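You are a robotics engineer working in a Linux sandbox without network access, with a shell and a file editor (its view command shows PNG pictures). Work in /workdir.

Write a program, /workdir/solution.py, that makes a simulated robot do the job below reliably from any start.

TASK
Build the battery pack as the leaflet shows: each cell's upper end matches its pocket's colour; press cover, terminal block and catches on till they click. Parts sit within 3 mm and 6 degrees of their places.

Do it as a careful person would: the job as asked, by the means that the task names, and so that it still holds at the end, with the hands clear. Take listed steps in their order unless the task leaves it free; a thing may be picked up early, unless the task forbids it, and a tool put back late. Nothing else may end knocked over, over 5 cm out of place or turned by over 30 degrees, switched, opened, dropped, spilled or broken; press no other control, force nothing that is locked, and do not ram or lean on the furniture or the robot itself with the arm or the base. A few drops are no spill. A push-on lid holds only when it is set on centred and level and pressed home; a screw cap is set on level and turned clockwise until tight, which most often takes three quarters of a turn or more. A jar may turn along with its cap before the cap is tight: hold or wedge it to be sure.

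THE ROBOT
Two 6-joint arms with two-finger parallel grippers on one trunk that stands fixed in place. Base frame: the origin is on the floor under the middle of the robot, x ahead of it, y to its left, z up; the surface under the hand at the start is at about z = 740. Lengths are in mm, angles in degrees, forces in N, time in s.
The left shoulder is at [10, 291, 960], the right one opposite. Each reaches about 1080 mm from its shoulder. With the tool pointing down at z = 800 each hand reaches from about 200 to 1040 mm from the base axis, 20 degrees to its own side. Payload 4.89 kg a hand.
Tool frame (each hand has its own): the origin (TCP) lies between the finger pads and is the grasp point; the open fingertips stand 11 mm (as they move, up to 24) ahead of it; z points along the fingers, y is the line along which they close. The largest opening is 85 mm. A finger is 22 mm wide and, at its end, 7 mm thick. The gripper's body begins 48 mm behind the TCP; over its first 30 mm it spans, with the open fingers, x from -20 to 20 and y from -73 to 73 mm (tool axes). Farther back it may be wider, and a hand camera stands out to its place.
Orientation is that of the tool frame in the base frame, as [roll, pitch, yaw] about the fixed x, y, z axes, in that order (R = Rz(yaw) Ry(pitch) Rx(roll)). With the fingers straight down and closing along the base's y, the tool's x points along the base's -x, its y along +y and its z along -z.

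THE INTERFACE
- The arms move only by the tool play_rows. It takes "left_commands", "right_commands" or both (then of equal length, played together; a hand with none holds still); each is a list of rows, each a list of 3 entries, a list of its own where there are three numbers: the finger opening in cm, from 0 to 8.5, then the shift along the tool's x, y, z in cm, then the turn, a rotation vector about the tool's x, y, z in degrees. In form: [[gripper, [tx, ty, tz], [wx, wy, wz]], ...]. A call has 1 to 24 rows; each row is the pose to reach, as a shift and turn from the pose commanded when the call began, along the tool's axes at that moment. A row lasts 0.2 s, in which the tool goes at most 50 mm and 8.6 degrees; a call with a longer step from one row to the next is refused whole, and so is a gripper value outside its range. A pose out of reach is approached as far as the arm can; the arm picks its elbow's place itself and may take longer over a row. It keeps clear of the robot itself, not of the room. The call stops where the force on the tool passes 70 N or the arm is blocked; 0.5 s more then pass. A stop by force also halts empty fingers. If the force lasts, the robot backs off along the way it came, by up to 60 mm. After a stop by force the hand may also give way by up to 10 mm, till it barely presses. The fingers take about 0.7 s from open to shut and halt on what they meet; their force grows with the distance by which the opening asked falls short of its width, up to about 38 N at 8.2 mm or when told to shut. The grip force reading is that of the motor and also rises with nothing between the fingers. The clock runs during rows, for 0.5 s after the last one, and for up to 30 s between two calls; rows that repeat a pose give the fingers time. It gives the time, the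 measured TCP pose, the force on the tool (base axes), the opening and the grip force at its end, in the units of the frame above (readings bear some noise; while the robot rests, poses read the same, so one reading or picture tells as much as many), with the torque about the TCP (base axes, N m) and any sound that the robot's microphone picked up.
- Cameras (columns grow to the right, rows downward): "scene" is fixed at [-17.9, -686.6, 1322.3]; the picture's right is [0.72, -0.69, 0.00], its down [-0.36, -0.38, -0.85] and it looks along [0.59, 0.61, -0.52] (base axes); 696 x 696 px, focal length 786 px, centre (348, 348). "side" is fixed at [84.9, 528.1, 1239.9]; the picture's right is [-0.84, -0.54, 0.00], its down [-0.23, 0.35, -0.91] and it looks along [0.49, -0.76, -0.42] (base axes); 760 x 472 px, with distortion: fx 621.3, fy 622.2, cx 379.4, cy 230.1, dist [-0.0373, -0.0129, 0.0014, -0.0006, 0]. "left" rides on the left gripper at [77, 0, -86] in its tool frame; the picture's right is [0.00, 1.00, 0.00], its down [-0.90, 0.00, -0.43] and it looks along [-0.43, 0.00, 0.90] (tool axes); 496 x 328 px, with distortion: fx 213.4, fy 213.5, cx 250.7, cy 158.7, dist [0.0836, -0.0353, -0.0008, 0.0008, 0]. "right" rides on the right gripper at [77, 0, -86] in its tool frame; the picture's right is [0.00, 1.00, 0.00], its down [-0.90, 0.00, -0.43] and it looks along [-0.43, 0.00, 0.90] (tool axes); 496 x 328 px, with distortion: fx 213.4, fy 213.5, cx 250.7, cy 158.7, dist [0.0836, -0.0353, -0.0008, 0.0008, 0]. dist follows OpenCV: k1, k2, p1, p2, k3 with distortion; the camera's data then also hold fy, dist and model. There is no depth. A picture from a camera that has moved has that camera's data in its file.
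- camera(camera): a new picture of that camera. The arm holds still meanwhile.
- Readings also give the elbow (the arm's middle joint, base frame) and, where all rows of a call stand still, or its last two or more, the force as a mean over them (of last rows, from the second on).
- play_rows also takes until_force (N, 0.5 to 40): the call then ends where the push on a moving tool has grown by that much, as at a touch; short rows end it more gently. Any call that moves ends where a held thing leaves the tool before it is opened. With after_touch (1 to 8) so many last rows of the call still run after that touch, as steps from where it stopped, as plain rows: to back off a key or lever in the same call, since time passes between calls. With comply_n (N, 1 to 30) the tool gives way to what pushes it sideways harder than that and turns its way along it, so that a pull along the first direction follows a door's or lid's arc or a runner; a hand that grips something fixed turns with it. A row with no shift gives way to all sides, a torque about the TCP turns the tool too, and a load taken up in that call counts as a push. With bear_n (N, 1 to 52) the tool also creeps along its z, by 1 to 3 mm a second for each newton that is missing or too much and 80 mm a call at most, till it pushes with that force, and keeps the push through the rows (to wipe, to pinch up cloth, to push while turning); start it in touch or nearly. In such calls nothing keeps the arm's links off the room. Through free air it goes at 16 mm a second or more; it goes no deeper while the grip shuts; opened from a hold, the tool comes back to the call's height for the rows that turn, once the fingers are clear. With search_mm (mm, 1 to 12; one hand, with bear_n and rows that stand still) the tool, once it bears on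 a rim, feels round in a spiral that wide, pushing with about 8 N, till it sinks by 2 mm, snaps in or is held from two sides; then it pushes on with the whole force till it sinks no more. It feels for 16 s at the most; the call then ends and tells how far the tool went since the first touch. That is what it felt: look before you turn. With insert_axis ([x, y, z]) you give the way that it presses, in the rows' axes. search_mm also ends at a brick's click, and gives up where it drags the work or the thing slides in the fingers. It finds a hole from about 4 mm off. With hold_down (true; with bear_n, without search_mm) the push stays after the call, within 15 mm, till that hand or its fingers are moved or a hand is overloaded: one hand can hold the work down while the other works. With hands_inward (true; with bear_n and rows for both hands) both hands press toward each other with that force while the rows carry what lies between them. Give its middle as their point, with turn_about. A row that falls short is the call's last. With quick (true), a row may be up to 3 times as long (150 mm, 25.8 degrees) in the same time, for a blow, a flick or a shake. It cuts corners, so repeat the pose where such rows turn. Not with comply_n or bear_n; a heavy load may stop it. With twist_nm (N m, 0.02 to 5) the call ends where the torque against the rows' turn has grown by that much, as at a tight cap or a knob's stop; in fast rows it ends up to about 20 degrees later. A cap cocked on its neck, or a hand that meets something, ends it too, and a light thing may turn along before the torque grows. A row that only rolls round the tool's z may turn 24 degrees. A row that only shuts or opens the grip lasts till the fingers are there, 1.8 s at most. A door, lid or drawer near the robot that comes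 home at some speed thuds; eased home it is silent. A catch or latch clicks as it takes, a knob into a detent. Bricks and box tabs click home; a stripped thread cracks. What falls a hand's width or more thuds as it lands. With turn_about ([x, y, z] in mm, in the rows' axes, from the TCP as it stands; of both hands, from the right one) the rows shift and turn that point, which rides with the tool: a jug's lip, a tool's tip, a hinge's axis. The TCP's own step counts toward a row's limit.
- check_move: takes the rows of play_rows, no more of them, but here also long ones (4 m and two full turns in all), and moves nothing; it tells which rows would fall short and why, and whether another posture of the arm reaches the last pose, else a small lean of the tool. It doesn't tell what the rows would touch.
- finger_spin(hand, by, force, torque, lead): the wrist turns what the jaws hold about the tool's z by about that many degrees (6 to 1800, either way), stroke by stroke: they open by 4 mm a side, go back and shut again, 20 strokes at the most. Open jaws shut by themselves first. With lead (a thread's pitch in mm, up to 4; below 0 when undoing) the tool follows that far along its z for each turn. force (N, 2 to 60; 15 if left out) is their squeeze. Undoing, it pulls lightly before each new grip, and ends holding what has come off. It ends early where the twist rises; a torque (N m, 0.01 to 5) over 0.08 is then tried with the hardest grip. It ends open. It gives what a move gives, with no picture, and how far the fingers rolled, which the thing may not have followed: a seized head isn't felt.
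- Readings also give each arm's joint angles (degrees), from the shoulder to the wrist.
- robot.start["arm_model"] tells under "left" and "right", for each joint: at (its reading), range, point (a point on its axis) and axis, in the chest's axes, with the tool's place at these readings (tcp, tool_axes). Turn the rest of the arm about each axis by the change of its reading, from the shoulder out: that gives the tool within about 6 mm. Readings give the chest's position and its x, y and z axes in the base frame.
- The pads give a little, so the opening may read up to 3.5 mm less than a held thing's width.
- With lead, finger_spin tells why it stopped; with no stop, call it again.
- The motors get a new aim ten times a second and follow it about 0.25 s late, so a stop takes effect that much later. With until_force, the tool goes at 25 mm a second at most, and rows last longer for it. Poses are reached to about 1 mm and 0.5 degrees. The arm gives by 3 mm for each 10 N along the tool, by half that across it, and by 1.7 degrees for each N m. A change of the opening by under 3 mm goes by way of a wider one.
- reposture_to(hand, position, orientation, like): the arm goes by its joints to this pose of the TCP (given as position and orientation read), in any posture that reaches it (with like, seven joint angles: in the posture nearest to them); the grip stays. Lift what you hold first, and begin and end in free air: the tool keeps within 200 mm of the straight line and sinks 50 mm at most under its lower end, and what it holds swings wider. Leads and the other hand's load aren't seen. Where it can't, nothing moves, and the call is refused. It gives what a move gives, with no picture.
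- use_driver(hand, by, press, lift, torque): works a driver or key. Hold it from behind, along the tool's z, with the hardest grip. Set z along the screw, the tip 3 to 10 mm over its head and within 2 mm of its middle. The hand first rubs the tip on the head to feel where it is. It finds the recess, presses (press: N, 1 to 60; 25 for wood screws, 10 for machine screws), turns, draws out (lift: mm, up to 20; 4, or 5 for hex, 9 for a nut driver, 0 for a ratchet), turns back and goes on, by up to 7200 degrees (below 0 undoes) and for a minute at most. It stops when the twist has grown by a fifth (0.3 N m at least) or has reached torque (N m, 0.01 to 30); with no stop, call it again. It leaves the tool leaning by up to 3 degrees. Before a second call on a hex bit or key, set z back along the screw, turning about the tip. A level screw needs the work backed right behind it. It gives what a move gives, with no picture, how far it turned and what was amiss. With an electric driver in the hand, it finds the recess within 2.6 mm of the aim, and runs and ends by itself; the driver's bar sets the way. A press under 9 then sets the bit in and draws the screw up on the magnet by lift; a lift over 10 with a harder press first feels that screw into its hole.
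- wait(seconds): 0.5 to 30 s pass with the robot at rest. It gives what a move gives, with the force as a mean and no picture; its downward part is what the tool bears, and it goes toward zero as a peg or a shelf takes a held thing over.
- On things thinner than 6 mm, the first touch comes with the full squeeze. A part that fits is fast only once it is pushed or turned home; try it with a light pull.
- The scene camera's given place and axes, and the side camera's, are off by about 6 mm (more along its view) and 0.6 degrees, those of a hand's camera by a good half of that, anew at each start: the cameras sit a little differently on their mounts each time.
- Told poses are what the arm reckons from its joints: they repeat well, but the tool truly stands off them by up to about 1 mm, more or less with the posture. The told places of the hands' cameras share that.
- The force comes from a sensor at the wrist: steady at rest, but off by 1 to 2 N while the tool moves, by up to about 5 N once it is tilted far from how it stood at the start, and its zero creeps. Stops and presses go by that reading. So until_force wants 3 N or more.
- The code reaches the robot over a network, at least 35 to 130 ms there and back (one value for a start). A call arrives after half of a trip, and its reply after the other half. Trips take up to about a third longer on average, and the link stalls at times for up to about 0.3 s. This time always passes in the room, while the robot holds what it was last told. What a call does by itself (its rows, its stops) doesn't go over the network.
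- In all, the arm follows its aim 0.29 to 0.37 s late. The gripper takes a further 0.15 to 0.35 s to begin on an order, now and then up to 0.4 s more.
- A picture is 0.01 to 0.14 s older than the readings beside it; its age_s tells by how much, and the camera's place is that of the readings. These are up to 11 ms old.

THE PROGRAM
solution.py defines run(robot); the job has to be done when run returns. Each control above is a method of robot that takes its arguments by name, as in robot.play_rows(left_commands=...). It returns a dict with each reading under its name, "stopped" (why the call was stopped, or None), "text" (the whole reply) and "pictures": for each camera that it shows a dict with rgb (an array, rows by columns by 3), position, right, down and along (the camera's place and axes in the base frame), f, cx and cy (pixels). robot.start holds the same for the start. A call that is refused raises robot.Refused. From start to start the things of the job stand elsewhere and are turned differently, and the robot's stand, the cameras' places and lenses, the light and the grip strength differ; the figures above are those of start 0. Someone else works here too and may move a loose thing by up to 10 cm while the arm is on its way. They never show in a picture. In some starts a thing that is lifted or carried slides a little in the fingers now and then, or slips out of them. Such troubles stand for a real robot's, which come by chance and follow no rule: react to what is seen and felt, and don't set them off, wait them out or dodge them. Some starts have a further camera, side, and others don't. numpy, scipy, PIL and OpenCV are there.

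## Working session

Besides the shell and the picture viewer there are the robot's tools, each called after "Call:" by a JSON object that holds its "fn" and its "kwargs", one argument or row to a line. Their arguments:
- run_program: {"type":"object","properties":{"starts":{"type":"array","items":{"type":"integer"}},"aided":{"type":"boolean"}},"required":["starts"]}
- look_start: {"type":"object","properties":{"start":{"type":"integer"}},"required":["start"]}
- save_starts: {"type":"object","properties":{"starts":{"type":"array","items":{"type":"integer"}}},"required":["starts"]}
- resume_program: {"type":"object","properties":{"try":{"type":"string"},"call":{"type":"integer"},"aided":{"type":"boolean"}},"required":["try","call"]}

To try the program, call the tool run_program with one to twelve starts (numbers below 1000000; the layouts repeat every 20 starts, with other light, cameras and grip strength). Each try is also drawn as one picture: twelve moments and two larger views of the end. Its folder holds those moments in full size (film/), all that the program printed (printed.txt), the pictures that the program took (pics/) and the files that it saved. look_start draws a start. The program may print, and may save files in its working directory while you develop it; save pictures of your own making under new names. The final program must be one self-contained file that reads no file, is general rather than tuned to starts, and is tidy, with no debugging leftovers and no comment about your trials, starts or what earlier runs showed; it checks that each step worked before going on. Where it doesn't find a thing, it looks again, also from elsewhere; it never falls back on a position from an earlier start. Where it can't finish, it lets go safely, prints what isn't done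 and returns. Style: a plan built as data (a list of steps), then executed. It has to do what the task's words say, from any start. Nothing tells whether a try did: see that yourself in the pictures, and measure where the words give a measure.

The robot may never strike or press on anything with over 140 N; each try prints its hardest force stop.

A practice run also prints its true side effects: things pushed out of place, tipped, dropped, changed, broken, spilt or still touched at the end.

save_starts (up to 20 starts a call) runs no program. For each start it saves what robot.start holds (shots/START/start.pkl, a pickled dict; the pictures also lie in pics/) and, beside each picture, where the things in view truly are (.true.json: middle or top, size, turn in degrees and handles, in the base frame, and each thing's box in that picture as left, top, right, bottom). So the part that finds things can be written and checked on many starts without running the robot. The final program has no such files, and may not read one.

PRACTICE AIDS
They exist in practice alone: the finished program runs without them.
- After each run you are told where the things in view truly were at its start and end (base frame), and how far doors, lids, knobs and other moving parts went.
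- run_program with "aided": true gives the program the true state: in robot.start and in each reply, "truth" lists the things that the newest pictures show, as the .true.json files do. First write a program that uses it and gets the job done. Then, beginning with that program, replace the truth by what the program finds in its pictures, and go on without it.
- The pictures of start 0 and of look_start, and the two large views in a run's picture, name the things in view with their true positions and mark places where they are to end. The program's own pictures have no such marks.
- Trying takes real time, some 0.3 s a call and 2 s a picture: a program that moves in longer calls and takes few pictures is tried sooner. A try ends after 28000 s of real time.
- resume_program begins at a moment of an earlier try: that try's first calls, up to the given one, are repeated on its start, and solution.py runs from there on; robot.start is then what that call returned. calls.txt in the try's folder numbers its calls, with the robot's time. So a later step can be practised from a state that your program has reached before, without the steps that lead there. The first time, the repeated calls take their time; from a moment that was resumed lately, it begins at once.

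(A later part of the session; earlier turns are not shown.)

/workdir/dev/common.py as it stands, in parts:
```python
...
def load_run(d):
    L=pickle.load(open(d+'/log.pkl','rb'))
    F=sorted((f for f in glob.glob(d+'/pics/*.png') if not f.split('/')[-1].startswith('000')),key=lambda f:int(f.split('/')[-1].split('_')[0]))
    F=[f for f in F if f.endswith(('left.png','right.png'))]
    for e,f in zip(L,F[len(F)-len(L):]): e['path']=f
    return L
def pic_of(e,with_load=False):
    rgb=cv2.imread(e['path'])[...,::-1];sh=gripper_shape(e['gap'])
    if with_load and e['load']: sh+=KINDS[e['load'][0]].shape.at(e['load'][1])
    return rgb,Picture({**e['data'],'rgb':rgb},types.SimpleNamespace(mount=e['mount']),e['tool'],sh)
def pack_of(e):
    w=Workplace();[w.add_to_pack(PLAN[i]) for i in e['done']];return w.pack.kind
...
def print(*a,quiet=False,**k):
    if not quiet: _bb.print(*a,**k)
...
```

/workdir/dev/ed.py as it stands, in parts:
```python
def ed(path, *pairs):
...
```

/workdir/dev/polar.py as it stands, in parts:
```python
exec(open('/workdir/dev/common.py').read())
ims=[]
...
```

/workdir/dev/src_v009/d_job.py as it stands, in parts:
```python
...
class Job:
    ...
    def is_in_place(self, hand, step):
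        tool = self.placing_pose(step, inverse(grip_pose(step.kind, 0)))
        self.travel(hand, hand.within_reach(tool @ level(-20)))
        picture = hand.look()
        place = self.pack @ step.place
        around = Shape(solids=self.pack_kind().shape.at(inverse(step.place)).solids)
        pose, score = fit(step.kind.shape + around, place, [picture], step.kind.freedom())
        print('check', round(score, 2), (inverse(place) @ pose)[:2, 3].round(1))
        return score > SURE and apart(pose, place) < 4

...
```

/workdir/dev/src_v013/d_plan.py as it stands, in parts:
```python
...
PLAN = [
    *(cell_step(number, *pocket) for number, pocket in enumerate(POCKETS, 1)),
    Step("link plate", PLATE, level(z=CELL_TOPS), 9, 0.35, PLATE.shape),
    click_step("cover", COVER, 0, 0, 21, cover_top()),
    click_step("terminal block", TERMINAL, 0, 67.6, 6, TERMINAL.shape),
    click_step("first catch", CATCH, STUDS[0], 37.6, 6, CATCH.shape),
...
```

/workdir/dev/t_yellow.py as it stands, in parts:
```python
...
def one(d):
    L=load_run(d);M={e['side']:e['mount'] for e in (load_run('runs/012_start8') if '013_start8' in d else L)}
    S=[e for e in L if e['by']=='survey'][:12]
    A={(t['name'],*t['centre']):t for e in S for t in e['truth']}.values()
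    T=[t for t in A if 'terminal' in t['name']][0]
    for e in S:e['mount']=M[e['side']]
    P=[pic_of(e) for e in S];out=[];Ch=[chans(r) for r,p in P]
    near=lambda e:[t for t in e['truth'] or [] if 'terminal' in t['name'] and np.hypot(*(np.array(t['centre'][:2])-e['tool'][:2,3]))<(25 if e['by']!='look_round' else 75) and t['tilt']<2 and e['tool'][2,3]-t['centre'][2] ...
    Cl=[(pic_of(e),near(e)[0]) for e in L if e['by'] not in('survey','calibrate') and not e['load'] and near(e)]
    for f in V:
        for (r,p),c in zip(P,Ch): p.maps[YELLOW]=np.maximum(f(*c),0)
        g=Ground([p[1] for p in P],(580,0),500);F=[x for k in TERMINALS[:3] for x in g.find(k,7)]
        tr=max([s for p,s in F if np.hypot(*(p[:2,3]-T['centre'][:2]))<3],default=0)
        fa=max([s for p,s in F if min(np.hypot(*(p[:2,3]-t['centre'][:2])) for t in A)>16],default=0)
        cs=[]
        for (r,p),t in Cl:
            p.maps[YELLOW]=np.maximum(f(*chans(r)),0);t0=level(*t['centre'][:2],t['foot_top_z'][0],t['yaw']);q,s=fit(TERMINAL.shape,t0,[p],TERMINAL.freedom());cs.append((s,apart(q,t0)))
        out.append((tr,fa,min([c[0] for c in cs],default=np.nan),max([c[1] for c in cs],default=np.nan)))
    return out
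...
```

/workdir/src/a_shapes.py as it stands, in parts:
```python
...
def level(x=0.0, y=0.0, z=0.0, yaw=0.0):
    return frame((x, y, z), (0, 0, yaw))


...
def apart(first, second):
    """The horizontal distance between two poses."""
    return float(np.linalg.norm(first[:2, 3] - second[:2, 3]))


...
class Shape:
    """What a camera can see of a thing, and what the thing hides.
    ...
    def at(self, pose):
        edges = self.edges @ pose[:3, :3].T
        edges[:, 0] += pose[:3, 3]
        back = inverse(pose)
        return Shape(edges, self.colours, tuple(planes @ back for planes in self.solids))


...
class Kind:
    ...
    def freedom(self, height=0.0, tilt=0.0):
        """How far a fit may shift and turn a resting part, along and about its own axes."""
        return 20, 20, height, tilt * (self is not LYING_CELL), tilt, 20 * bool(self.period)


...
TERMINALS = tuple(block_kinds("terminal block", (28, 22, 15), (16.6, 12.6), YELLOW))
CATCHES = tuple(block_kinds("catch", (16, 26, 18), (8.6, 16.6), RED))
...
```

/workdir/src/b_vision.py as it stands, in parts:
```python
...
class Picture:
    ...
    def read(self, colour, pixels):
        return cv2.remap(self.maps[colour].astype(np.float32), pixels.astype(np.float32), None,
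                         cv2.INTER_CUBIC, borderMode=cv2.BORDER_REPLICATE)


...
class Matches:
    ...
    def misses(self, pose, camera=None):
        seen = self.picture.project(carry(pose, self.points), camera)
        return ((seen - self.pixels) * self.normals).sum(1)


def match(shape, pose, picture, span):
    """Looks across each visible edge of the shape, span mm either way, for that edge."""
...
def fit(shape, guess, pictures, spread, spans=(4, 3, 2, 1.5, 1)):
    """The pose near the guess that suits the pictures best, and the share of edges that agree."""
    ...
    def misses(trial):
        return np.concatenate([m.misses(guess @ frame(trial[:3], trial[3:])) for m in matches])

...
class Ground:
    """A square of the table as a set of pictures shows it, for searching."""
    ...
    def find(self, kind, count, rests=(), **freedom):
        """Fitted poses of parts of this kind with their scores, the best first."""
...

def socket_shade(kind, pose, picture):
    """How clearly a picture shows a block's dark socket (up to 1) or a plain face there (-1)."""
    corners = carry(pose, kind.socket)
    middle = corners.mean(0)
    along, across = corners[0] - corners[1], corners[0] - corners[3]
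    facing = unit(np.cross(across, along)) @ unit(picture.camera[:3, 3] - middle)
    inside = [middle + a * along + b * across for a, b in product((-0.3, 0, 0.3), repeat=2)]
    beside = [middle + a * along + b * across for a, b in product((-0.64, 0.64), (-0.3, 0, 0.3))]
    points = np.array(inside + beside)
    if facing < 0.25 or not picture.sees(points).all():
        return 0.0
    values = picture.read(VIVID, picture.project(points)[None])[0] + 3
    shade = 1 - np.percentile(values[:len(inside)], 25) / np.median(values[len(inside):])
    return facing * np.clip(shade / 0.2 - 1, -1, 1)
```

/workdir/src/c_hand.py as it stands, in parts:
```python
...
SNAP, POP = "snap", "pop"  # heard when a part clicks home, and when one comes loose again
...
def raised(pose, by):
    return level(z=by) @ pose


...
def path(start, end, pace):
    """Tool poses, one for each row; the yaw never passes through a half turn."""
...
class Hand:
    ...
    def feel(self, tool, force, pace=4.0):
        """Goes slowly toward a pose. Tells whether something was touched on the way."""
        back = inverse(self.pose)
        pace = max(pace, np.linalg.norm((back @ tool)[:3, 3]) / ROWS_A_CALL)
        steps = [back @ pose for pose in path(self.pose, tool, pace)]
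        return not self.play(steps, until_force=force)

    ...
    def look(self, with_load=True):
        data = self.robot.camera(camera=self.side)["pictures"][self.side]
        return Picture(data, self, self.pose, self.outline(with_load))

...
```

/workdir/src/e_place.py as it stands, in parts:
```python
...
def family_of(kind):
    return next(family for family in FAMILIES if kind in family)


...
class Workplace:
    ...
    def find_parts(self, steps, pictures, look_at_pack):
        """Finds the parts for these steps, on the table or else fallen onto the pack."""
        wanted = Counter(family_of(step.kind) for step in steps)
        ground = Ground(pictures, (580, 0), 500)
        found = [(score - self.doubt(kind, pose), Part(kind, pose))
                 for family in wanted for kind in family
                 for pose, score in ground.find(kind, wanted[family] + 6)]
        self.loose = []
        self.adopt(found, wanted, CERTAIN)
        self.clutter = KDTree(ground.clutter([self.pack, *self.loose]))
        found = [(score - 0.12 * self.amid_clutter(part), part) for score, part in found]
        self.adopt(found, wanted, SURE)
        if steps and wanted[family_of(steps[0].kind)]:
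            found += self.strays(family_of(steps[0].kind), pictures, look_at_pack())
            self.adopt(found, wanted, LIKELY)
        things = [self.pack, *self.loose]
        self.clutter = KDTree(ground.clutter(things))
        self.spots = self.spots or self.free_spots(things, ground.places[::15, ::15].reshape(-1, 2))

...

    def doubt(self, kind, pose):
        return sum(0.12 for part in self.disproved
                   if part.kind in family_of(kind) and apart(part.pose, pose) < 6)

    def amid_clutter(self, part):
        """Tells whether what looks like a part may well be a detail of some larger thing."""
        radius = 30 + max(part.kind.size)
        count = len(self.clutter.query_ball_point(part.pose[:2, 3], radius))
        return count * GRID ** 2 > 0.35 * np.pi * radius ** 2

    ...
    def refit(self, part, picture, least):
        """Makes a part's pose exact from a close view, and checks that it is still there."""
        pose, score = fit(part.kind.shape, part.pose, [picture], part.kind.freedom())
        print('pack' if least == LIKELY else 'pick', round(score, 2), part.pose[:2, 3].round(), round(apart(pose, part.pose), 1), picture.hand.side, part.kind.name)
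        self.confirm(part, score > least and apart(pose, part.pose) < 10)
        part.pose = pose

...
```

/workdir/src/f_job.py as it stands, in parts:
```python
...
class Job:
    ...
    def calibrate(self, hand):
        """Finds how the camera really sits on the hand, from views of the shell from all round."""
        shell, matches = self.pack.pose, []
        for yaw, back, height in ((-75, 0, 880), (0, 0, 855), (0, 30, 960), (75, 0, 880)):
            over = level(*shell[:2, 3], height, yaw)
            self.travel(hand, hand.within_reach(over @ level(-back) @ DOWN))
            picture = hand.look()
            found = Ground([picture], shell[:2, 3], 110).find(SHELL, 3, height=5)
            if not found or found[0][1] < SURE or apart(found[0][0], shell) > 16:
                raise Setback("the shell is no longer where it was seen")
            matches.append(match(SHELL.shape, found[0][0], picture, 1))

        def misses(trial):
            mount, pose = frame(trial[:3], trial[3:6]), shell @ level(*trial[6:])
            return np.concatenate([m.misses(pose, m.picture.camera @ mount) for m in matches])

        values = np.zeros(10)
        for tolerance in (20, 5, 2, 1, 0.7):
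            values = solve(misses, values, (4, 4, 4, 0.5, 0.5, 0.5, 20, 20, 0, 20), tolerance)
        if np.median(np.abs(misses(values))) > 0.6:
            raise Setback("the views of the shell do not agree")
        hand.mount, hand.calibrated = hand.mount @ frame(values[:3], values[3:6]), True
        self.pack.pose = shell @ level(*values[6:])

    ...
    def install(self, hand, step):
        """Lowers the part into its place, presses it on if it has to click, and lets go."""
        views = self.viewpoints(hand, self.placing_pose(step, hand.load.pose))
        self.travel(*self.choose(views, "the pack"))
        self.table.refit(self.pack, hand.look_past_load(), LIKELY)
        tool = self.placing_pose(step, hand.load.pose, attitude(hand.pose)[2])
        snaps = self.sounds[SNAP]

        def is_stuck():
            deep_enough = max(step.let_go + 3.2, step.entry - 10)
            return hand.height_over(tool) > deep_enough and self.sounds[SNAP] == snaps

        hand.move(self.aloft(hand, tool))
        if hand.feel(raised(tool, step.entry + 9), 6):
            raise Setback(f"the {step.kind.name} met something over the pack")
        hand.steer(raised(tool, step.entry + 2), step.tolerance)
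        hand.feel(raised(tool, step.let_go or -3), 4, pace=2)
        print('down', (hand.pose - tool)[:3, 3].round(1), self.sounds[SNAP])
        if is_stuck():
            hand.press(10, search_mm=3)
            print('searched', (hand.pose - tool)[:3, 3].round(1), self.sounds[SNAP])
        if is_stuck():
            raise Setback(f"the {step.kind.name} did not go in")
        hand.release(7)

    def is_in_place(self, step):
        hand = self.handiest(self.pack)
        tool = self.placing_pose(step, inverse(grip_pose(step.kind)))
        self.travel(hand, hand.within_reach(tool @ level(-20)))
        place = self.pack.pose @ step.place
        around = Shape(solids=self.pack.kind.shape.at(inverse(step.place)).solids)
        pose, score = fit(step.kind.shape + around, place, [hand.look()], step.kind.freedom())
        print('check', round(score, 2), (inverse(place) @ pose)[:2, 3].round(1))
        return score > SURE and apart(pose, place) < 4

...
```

View /workdir/dev/b.png

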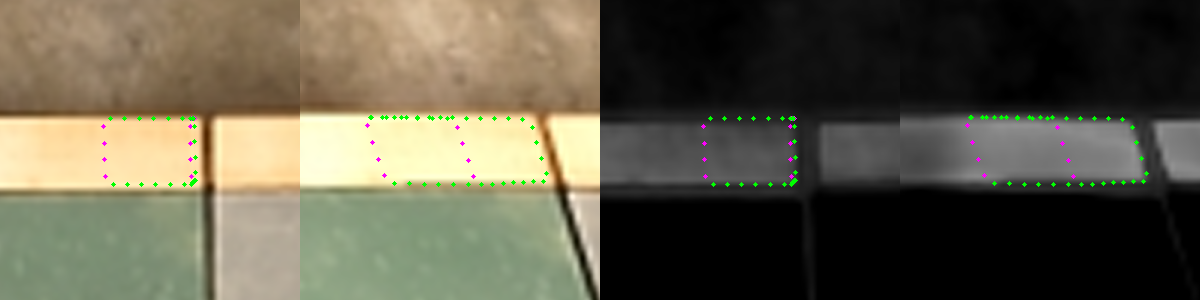

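```bash
cd /workdir && cp -r src dev/src_v017 && cat > /tmp/e.py <<'E'
import sys;sys.path.insert(0,'/workdir/dev')
from ed import ed
ed('src/b_vision.py',
'''def socket_shade(''','''def shows_all_round(kind, pose, pictures):
    """Tells whether a block's outline shows on all four sides, unlike the end of a stripe."""
    matches = [match(kind.shape, pose, picture, 1) for picture in pictures]
    points = np.concatenate([m.points[np.abs(m.misses(pose)) < 1.0] for m in matches])
    x, y = (points[:, :2] / kind.size[:2]).T
    counts = [((out > 0.49) & (np.abs(along) < 0.4)).sum()
              for out, along in ((x, y), (-x, y), (y, x), (-y, x))]
    return min(counts) > 0.15 * max(counts)


def socket_shade(''')
ed('src/e_place.py',
'self.doubt(kind, pose), Part','self.doubt(kind, pose, pictures), Part',
('    def doubt(','    def amid_clutter'),'''    def doubt(self, kind, pose, pictures):
        """What to take off the score of a find, for the things that speak against it."""
        is_open = kind.socket is not None and not shows_all_round(kind, pose, pictures)
        return 0.25 * is_open + sum(0.12 for part in self.disproved
                                    if part.kind in family_of(kind) and apart(part.pose, pose) < 6)

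''')
ed('src/f_job.py',
'''        hand.feel(raised(tool, step.let_go or -3), 4, pace=2)
        print('down', (hand.pose - tool)[:3, 3].round(1), self.sounds[SNAP])
        if is_stuck():
''','''        for force in (4, 6):
            if is_stuck():
                hand.feel(raised(tool, step.let_go or -3), force, pace=2)
                print('down' if force == 4 else 'again', (hand.pose - tool)[:3, 3].round(1), self.sounds[SNAP])
        if is_stuck():
''',
'''        place = self.pack.pose @ step.place
        around''','''        picture = hand.look()
        with_part = self.pack.kind.shape + Shape(solids=step.adds.at(step.place).solids)
        self.table.refit(self.pack, picture, FAINT, with_part)
        place = self.pack.pose @ step.place
        around''',
'place, [hand.look()], step','place, [picture], step')
s=open('/workdir/src/f_job.py').read().replace('is_stuck','is_outside');open('/workdir/src/f_job.py','w').write(s)
E
python3 /tmp/e.py; cat > /tmp/a.py <<'E'
exec(open('/workdir/dev/common.py').read())
from multiprocessing import Pool
cv2.setNumThreads(1)
def one(d):
    L=load_run(d);out=[]
    for i,e in enumerate(L):
        if e['by']=='is_in_place' and L[i-1]['by']!='survey':
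            p=pic_of(e)[1];st=PLAN[len(e['done'])];k=pack_of(e);sh=k.shape+Shape(solids=st.adds.at(st.place).solids)
            q,s=fit(sh,e['pack'],[p],k.freedom());n=match(sh,q,p,1).expected
            w=max(fit(sh,e['pack']@level(*o),[p],k.freedom())[1] for o in ((26.2,0),(52.4,0),(-52.4,0),(26.2,26.2),(-26.2,-26.2)))
            w2=max(fit(sh,e['pack']@level(*o),[p],k.freedom())[1] for o in ((40,40),(-70,20),(10,-60)))
            out.append((len(e['done']),s,apart(q@st.place,e['pack']@st.place),n,w,w2))
    return out
with Pool(2) as p: R=np.array(sum(p.map(one,sorted(glob.glob('runs/017*'))),[]))
for i in range(15):
    r=R[R[:,0]==i];print(i,'score',r[:,1].min().round(2),np.median(r[:,1]).round(2),'shift',r[:,2].max().round(1),'n',r[:,3].min(),'wrong',np.median(r[:,4]).round(2),r[:,4].max().round(2),r[:,5].max().round(2))
E
OMP_NUM_THREADS=1 python3 /tmp/a.py; cat > /tmp/b.py <<'E'
exec(open('/workdir/dev/common.py').read())
from multiprocessing import Pool
cv2.setNumThreads(1)
def one(a):
    d,w=a;L=load_run('runs/'+d);M={e['side']:e['mount'] for e in L};S=[e for e in L if e['by']=='survey' and e['n']<w][-12:]
    for e in S:e['mount']=M[e['side']]
    P=[pic_of(e)[1] for e in S];g=Ground(P,(580,0),500);out=[]
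    for fam in (TERMINALS,CATCHES):
        F=sorted([(s,p,k) for k in fam[:3] for p,s in g.find(k,7) if s>.55],key=lambda x:-x[0]);K=[]
        for f in F:
            if all(apart(f[1],x[1])>15 for x in K):K.append(f)
        out.append(' '.join('%.2f%s(%d,%d)'%(s,'' if shows_all_round(k,p,P) else 'OPEN',*p[:2,3]) for s,p,k in K[:3]))
    return d,out
A=[(f'017_start{n}',30) for n in range(100,110)]+[('017_start104',323),('016_start4',379),('016_start4',630),('016_start2',725),('016_start18',640),('016_start18',810),('013_start19',9999),('012_start8',30),('016_start16',253)]
with Pool(2) as p:
    for r in p.map(one,A):print(r[0],' | '.join(r[1]))
E
OMP_NUM_THREADS=1 python3 /tmp/b.py
```

```text
0 score 0.79 0.92 shift 1.4 n 119.0 wrong 0.93 1.0 0.14
1 score 0.84 0.89 shift 0.7 n 147.0 wrong 0.7 0.9 0.12
2 score 0.83 0.92 shift 1.3 n 136.0 wrong 0.7 0.81 0.16
3 score 0.82 0.86 shift 1.1 n 130.0 wrong 0.7 0.86 0.15
4 score 0.81 0.86 shift 0.5 n 95.0 wrong 0.81 0.93 0.29
5 score 0.56 0.83 shift 1.3 n 70.0 wrong 0.54 0.96 0.25
6 score 0.77 0.82 shift 0.8 n 98.0 wrong 0.81 0.85 0.17
7 score 0.76 0.81 shift 2.0 n 89.0 wrong 0.61 0.71 0.2
8 score 0.54 0.81 shift 4.7 n 76.0 wrong 0.61 0.79 0.3
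9 score 0.64 0.79 shift 0.8 n 51.0 wrong 0.52 0.95 0.43
10 score 0.44 0.8 shift 2.5 n 42.0 wrong 0.63 0.82 0.35
11 score 0.0 0.0 shift 0.0 n 0.0 wrong 0.0 0.0 0.25
12 score 0.79 0.88 shift 1.2 n 66.0 wrong 0.37 0.55 0.2
13 score 0.79 0.87 shift 0.6 n 78.0 wrong 0.36 0.6 0.26
14 score 0.75 0.86 shift 1.0 n 78.0 wrong 0.28 0.35 0.19
017_start100 0.73(292,-206) | 0.87(378,-303) 0.74(620,-255)
017_start101 0.81(454,-200) | 0.93(551,90) 0.92(539,-236)
017_start102 0.80(560,-27) | 0.96(383,-184) 0.84(456,-259)
017_start103 0.82(255,18) | 0.91(488,68) 0.75(313,-183)
017_start104 0.85(374,-88) 0.62OPEN(258,-376) 0.59OPEN(258,-408) | 0.95(620,-177) 0.95(705,-338)
017_start105 0.87(330,-113) | 0.96(592,23) 0.88(451,-199)
017_start106 0.86(710,-16) | 0.98(504,-220) 0.94(682,-136)
017_start107 0.89(677,-244) 0.77OPEN(257,-327) 0.74(257,-298) | 0.95(660,-194) 0.94(619,-29)
017_start108 0.81(635,-290) | 0.97(590,-156) 0.92(601,-107)
017_start109 0.85(576,-232) | 0.92(493,-154) 0.88(562,-312)
017_start104 0.84(373,-88) 0.68OPEN(259,162) 0.65OPEN(259,-388) | 0.95(705,-338) 0.94(620,-177)
016_start4 0.78(374,-87) 0.71OPEN(257,-494) 0.71OPEN(259,170) | 0.83(705,-337) 0.81(620,-177)
016_start4 0.91(339,188) 0.66OPEN(257,-425) 0.63OPEN(256,-375) | 0.83(620,-176) 0.80(704,-337)
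016_start2 0.72(540,12) | 0.86(382,-183) 0.80(456,-257)
016_start18 0.88(492,200) | 0.94(329,159) 0.86(438,118)
016_start18  | 0.93(412,170)
013_start19 0.79(679,-230) | 0.90(622,-6) 0.75(345,-37)
012_start8 0.71(636,-291) 0.66(1024,-112) | 0.90(591,-156) 0.86(602,-107)
016_start16 0.85(371,6) 0.65OPEN(259,-225) 0.59(440,-16) | 0.96(344,-77) 0.96(432,-54)
```

```bash
cd /workdir && wc -l src/* && cat build.sh && cat src/f_job.py
```

```text
  378 src/a_shapes.py
  245 src/b_vision.py
  300 src/c_hand.py
   41 src/d_plan.py
  166 src/e_place.py
  375 src/f_job.py
 1505 total
#!/bin/sh
cd /workdir; cat src/[a-z]_*.py > solution.py; [ "$1" = dev ] && cat dev/tail.py >> solution.py; python3 -c "import solution"


# ---------------------------------------------------------------- the job

SURVEY_SPOTS = [(330, 300), (330, 60), (540, 60), (750, 60), (750, 300), (540, 300)]
SURVEY_YAWS = (0, 30, -30)
SURVEY_HEIGHT = 1045.0
MAX_GOES, MAX_SETBACKS = 24, 10  # for one step


class Job:
    def __init__(self, robot):
        readings = dict(robot.start)
        self.sounds = Counter()  # in the present step
        self.hands = [Hand(robot, side, readings, self.sounds) for side in ("left", "right")]
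        self.active = self.hands[0]
        self.setbacks = (Setback, robot.Refused)
        self.table = Workplace()
        self.pack = self.table.pack
        self.surveys = 0
        self.detours = 0  # in the present step
        self.headroom = 0.0  # for a part that may have fallen onto the pack
        self.failed_grips = []  # tool poses, in the present step
        self.up_to_date = False

    # -- moving about

    def other(self, hand):
        return self.hands[hand is self.hands[0]]

    def handiest(self, part):
        return min(self.hands, key=lambda hand: hand.strain(part.pose @ DOWN)
                   + 0.3 * (hand is not self.active))

    def aloft(self, hand, tool):
        """This pose, raised until the fingers and their load pass over all things."""
        lowest = tool[2, 3] - tip_reach(0)
        if hand.load:
            middle = hand.load.kind.size[2] / 2
            lowest = min(lowest, carry(tool @ hand.load.pose, middle * UP)[2] - middle)
        tallest = max(COVER.size[2] + 4, self.pack.kind.size[2] + self.headroom)
        return raised(tool, max(0, TABLE + tallest + 12 - lowest))

    def route(self, hand, tool):
        """The waypoints to above a pose; between them the hand hangs straight."""
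        between = [hand.within_reach(straightened(end)) for end in (hand.pose, tool) if leans(end)]
        return [self.aloft(hand, stop) for stop in (hand.pose, *between, tool)]

    def park(self, hand):
        if not hand.parked:
            hand.move(*self.route(hand, level(540, 520 * hand.outward, 1130) @ DOWN))
            hand.parked = True

    def travel(self, hand, tool):
        """Brings a hand to rest over a pose, at a safe height, with the other out of its way."""
        self.park(self.other(hand))
        self.active, hand.parked = hand, False
        hand.move(*self.route(hand, tool), rest=2)

    def can_go(self, hand, tool):
        self.park(self.other(hand))
        return hand.reaches(*self.route(hand, tool), tool)

    def choose(self, options, aim):
        """The cheapest of the options (cost, hand, tool pose, ...) that its arm can get to."""
        for cost, hand, tool, *rest in sorted(options, key=lambda option: option[0])[:60]:
            if cost < np.inf and self.can_go(hand, tool):
                print('chose', aim, round(cost, 2), hand.side, tool[:3, 3].round(), attitude(tool).round())
                return hand, tool, *rest
        raise Setback(f"no arm reaches {aim}")

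    def effort(self, hand, part, tool, width):
        """How unhandy it is to have the open fingers round a part in this pose."""
        yaw, turning = abs(attitude(tool)[2]), leans(tool, TURNING_LEAN - 1)
        if yaw > (150 if turning else 100) or not hand.can_yaw(tool):
            return np.inf
        balls = hand.balls(tool, width + FINGER_ROOM)
        return (self.table.crowding(*balls, part) + 15 * turning * self.table.overhang(*balls)
                + hand.strain(tool) + 0.2 * (yaw / 90) ** 2)

    def clear_hands(self):
        """Lifts the hands from wherever they are, and has them put down what they hold."""
        self.active.move(raised(self.active.pose, 35), pace=15)
        if self.active.load:
            self.set_down(self.active, self.active.load.kind)

    # -- finding things

    def survey(self):
        """Pictures of the whole workplace from high above it, from other sides each time."""
        pictures = []
        yaw = SURVEY_YAWS[self.surveys % len(SURVEY_YAWS)]
        self.surveys += 1
        for hand in (self.active, self.other(self.active)):
            self.travel(hand, level(*hand.pose[:2, 3], SURVEY_HEIGHT, attitude(hand.pose)[2]) @ DOWN)
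            hand.opening = 85.0
            for x, y in SURVEY_SPOTS:
                self.travel(hand, level(x, y * hand.outward, SURVEY_HEIGHT, yaw) @ DOWN)
                pictures.append(hand.look())
        return pictures

    def calibrate(self, hand):
        """Finds how the camera really sits on the hand, from views of the shell from all round."""
        shell, matches = self.pack.pose, []
        for yaw, back, height in ((-75, 0, 880), (0, 0, 855), (0, 30, 960), (75, 0, 880)):
            over = level(*shell[:2, 3], height, yaw)
            self.travel(hand, hand.within_reach(over @ level(-back) @ DOWN))
            picture = hand.look()
            found = Ground([picture], shell[:2, 3], 110).find(SHELL, 3, height=5)
            if not found or found[0][1] < SURE or apart(found[0][0], shell) > 16:
                raise Setback("the shell is no longer where it was seen")
            matches.append(match(SHELL.shape, found[0][0], picture, 1))

        def misses(trial):
            mount, pose = frame(trial[:3], trial[3:6]), shell @ level(*trial[6:])
            return np.concatenate([m.misses(pose, m.picture.camera @ mount) for m in matches])

        values = np.zeros(10)
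        for tolerance in (20, 5, 2, 1, 0.7):
            values = solve(misses, values, (4, 4, 4, 0.5, 0.5, 0.5, 20, 20, 0, 20), tolerance)
        if np.median(np.abs(misses(values))) > 0.6:
            raise Setback("the views of the shell do not agree")
        hand.mount, hand.calibrated = hand.mount @ frame(values[:3], values[3:6]), True
        self.pack.pose = shell @ level(*values[6:])

    def look_round(self, part):
        """Slanting views of a thing from three sides, from as near as there is room."""
        hand, pictures = self.handiest(part), []
        hand.opening = min(85, 30 + max(part.kind.size))
        for yaw in (-90, 0, 90):
            views = [hand.within_reach(level(*part.pose[:3, 3], yaw) @ level(-0.7 * z, 0, z) @ DOWN)
                     for z in np.arange(30 + 1.2 * part.kind.size[2], 190, 15)]
            view = min(views, key=lambda view: view[2, 3] / 200
                       + self.table.crowding(*hand.balls(view, hand.opening)))
            if self.can_go(hand, view):
                self.travel(hand, view)
                hand.feel(view, 7)
                pictures.append(hand.look())
        if not pictures:
            raise Setback(f"no arm reaches the {part.kind.name}")
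        return pictures

    def take_stock(self, step):
        """Finds everything anew. Tells whether the step's part already sits in its place."""
        self.clear_hands()
        pictures = self.survey()
        self.table.find_pack(pictures)
        for hand in (self.active, self.other(self.active)):
            if not hand.calibrated:
                self.calibrate(hand)
        sits = self.surveys > 1 and self.is_in_place(step)
        self.table.find_parts(PLAN[PLAN.index(step) + sits:], pictures,
                              lambda: self.look_round(self.pack))
        self.up_to_date = True
        return sits

    # -- taking a part and putting it down

    def placing_pose(self, step, held, best_yaw=0.0):
        """The tool's pose that sets a part, held like this, in its place."""
        if not step.kind.period:
            held = held @ level(yaw=attitude(inverse(held))[2] - step.twist)
        tools = [self.pack.pose @ step.place @ level(yaw=yaw) @ inverse(held) for yaw in (0, 180)]
        return min(tools, key=lambda tool: abs(attitude(tool)[2] - best_yaw))

    def ways_to_take(self, part, step):
        """Options for choose: cost, hand, tool pose, part and grip."""
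        target = self.pack.pose @ step.place @ DOWN
        for grip, hand in product(grips(part.kind, None if part.astray else step.kind), self.hands):
            tool = part.pose @ grip.tool
            cost = (self.effort(hand, part, tool, grip.width) + min(5, hand.strain(target))
                    + 20 * turns_needed(part.kind, step.kind) + grip.detour * (1 + self.detours)
                    + 0.3 * (hand is not self.active)
                    + 15 * sum(alike(tool, failed, 5, 8) for failed in self.failed_grips))
            yield cost, hand, tool, part, grip

    def take(self, step):
        """Picks up the part that is most easily made ready for a step. Returns hand and grip."""
        parts = ([part for part in self.table.loose if part.astray]
                 or [part for part in self.table.loose if part.kind in family_of(step.kind)])
        if not parts:
            raise Setback(f"no {step.kind.name} is in sight")
        for part in parts:
            if part.kind.socket is not None and not part.examined:
                self.table.identify(part, self.look_round(part))
        hand, tool, part, grip = self.choose(
            (way for part in parts for way in self.ways_to_take(part, step)), "the part")
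        hand.opening = grip.width + FINGER_ROOM
        self.travel(hand, hand.within_reach(straightened(tool) @ level(-12)))
        if not (part.astray and part.examined):
            self.table.refit(part, hand.look(), SURE)
        tool = part.pose @ grip.tool
        self.failed_grips.append(tool)
        hand.move(self.aloft(hand, tool))
        hand.lower(tool, 7)
        if hand.height_over(tool) > 5:
            raise Setback(f"the fingers met something beside the {part.kind.name}")
        hand.close_on(part, grip)
        self.failed_grips.pop()
        self.table.loose.remove(part)
        self.detours += grip.detour > 0
        hand.move(raised(hand.pose, 10), pace=5)
        return hand, grip

    def ways_to_set_down(self, hand, goal):
        """Options for choose: places with room for the held part, and for taking it again."""
        kind, held = hand.load.kind, inverse(hand.load.pose)
        outline = patch(rectangle(*kind.size[:2]), 0, LIGHT, spacing=20).edges[:, 0]
        builder, options = self.handiest(self.pack), []
        for spot, swing in product(self.table.spots, (-85, -60, -20, 20, 60, 85)):
            part = Part(kind, spot @ level(yaw=hand.heading(spot) + swing - attitude(held)[2]))
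            room = min(50, self.table.room(carry(part.pose, outline)).min())
            if room > 15:
                options.append((self.effort(hand, part, part.pose @ held, hand.gap) + 100 / room
                                + builder.strain(spot @ DOWN) + apart(spot, hand.pose) / 400, part))
        next_grips = [grip for grip in grips(kind, goal) if not grip.detour]
        for cost, part in sorted(options, key=lambda option: option[0])[:120]:
            later = [self.effort(builder, part, part.pose @ grip.tool, grip.width)
                     for grip in next_grips]
            yield cost + min([4, *later]), hand, part.pose @ held, part

    def set_down(self, hand, goal):
        """Puts the held part on the table, at a second place if the first is not free."""
        for _ in range(2):
            _, tool, part = self.choose(self.ways_to_set_down(hand, goal), "a free place")
            self.travel(hand, tool)
            hand.lower(raised(tool, -6), 4)
            print('put', (hand.pose - tool)[:3, 3].round(1), part.pose[:2, 3].round(1), round(yaw_of(part.pose)))
            if hand.height_over(tool) < 8:
                break
            self.table.spots = [spot for spot in self.table.spots if apart(spot, part.pose) > 50]
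            self.up_to_date = False
        hand.release(FINGER_ROOM)
        part.examined = part.kind is not goal
        self.table.loose.append(part)

    # -- fitting a part

    def viewpoints(self, hand, tool):
        """Options for choose: poses near this one from which the camera sees much of the pack."""
        pack, carried = self.pack.kind.shape.at(self.pack.pose), hand.outline()
        for x, y in product((0, -30, -60), (0, -45, 45, -90, 90)):
            view = self.aloft(hand, hand.within_reach(tool @ level(x, y)))
            solids = pack.solids + carried.at(view).solids
            seen = ~hidden(pack.edges[:, 0], (view @ hand.mount)[:3, 3], solids)
            remoteness = apart(view, tool) / 200 + (view[0, 3] - tool[0, 3]) / 600
            remoteness += (apart(view, hand.pose) - apart(tool, hand.pose)) / 400
            yield seen.sum() * (remoteness - 1), hand, view

    def install(self, hand, step):
        """Lowers the part into its place, presses it on if it has to click, and lets go."""
        views = self.viewpoints(hand, self.placing_pose(step, hand.load.pose))
        self.travel(*self.choose(views, "the pack"))
        self.table.refit(self.pack, hand.look_past_load(), LIKELY)
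        tool = self.placing_pose(step, hand.load.pose, attitude(hand.pose)[2])
        snaps = self.sounds[SNAP]

        def is_outside():
            deep_enough = max(step.let_go + 3.2, step.entry - 10)
            return hand.height_over(tool) > deep_enough and self.sounds[SNAP] == snaps

        hand.move(self.aloft(hand, tool))
        if hand.feel(raised(tool, step.entry + 9), 6):
            raise Setback(f"the {step.kind.name} met something over the pack")
        hand.steer(raised(tool, step.entry + 2), step.tolerance)
        for force in (4, 6):
            if is_outside():
                hand.feel(raised(tool, step.let_go or -3), force, pace=2)
                print('down' if force == 4 else 'again', (hand.pose - tool)[:3, 3].round(1), self.sounds[SNAP])
        if is_outside():
            hand.press(10, search_mm=3)
            print('searched', (hand.pose - tool)[:3, 3].round(1), self.sounds[SNAP])
        if is_outside():
            raise Setback(f"the {step.kind.name} did not go in")
        hand.release(7)

    def is_in_place(self, step):
        hand = self.handiest(self.pack)
        tool = self.placing_pose(step, inverse(grip_pose(step.kind)))
        self.travel(hand, hand.within_reach(tool @ level(-20)))
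        picture = hand.look()
        with_part = self.pack.kind.shape + Shape(solids=step.adds.at(step.place).solids)
        self.table.refit(self.pack, picture, FAINT, with_part)
        place = self.pack.pose @ step.place
        around = Shape(solids=self.pack.kind.shape.at(inverse(step.place)).solids)
        pose, score = fit(step.kind.shape + around, place, [picture], step.kind.freedom())
        print('check', round(score, 2), (inverse(place) @ pose)[:2, 3].round(1))
        return score > SURE and apart(pose, place) < 4

    def press_home(self, step):
        """Pushes on a part that sits in its place with the shut fingertips, gently at first."""
        hand, snaps = self.handiest(self.pack), self.sounds[SNAP]
        top = self.placing_pose(step, inverse(level(z=step.kind.size[2] + tip_reach(0)) @ DOWN))

        def stands_proud():
            return hand.height_over(top) > 1.0

        self.travel(hand, raised(top, 20))
        hand.set_fingers(0.0)
        if not hand.feel(raised(top, -6), 4, pace=2):
            raise Setback(f"the fingers did not find the {step.name}")
        if self.sounds[SNAP] == snaps:
            hand.press(10)
        if stands_proud() or not self.sounds[SNAP]:
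            hand.press(30)
        print('home', step.name, (hand.pose - top)[:3, 3].round(1), dict(self.sounds))
        if stands_proud():
            raise Setback(f"the {step.name} does not go home")
        hand.move(raised(hand.pose, 20), pace=10)

    def make_fast(self, step):
        """Sees to it that a part has clicked. After a pop, any of the parts may be loose."""
        if not self.sounds[SNAP]:
            self.press_home(step)
        earlier = [done for done in self.table.done if done.clicks and done.kind is not COVER]
        pops = rounds = 0
        while self.sounds[POP] > pops:
            pops, rounds = self.sounds[POP], rounds + 1
            if rounds > 3:
                raise Setback("a part keeps coming loose")
            for fitted in (step, *earlier):  # the cover is pushed by way of the terminal block
                self.press_home(fitted)

    # -- the steps

    def attempt(self, step):
        """One go at a step. Tells whether it is done, rather than its part only put ready."""
        if self.up_to_date or not self.take_stock(step):
            hand, grip = self.take(step)
            overstretched = hand.strain(self.pack.pose @ step.place @ DOWN) > 1
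            if grip.detour or leans(grip.tool) or (overstretched and hand is not self.handiest(self.pack)):
                self.set_down(hand, step.kind)
                return False
            self.install(hand, step)
            if not self.is_in_place(step):
                raise Setback(f"the {step.kind.name} is not seen in its place")
        if step.clicks:
            self.make_fast(step)
        return True

    def perform(self, step):
        """Tells whether the step could be done."""
        print('==', step.name)
        self.sounds.clear()
        self.failed_grips.clear()
        setbacks = self.detours = self.headroom = 0
        for _ in range(MAX_GOES):
            try:
                if self.attempt(step):
                    self.table.add_to_pack(step)
                    return True
            except self.setbacks as setback:
                print(f"{step.name}: {setback}")
                self.up_to_date, self.headroom = False, step.kind.size[2]
                setbacks += 1
                if setbacks == MAX_SETBACKS:
                    break
        return False

    def withdraw(self):
        for action in (self.clear_hands, lambda: self.park(self.active)):
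            try:
                action()
            except self.setbacks as setback:
                print(f"While clearing the hands: {setback}")


def run(robot):
    job = Job(robot)
    for step in PLAN:
        if not job.perform(step):
            break
    job.withdraw()
    missing = [step.name for step in PLAN if step not in job.table.done]
    print("Not done: " + ", ".join(missing) if missing else "The battery pack is built.")
```

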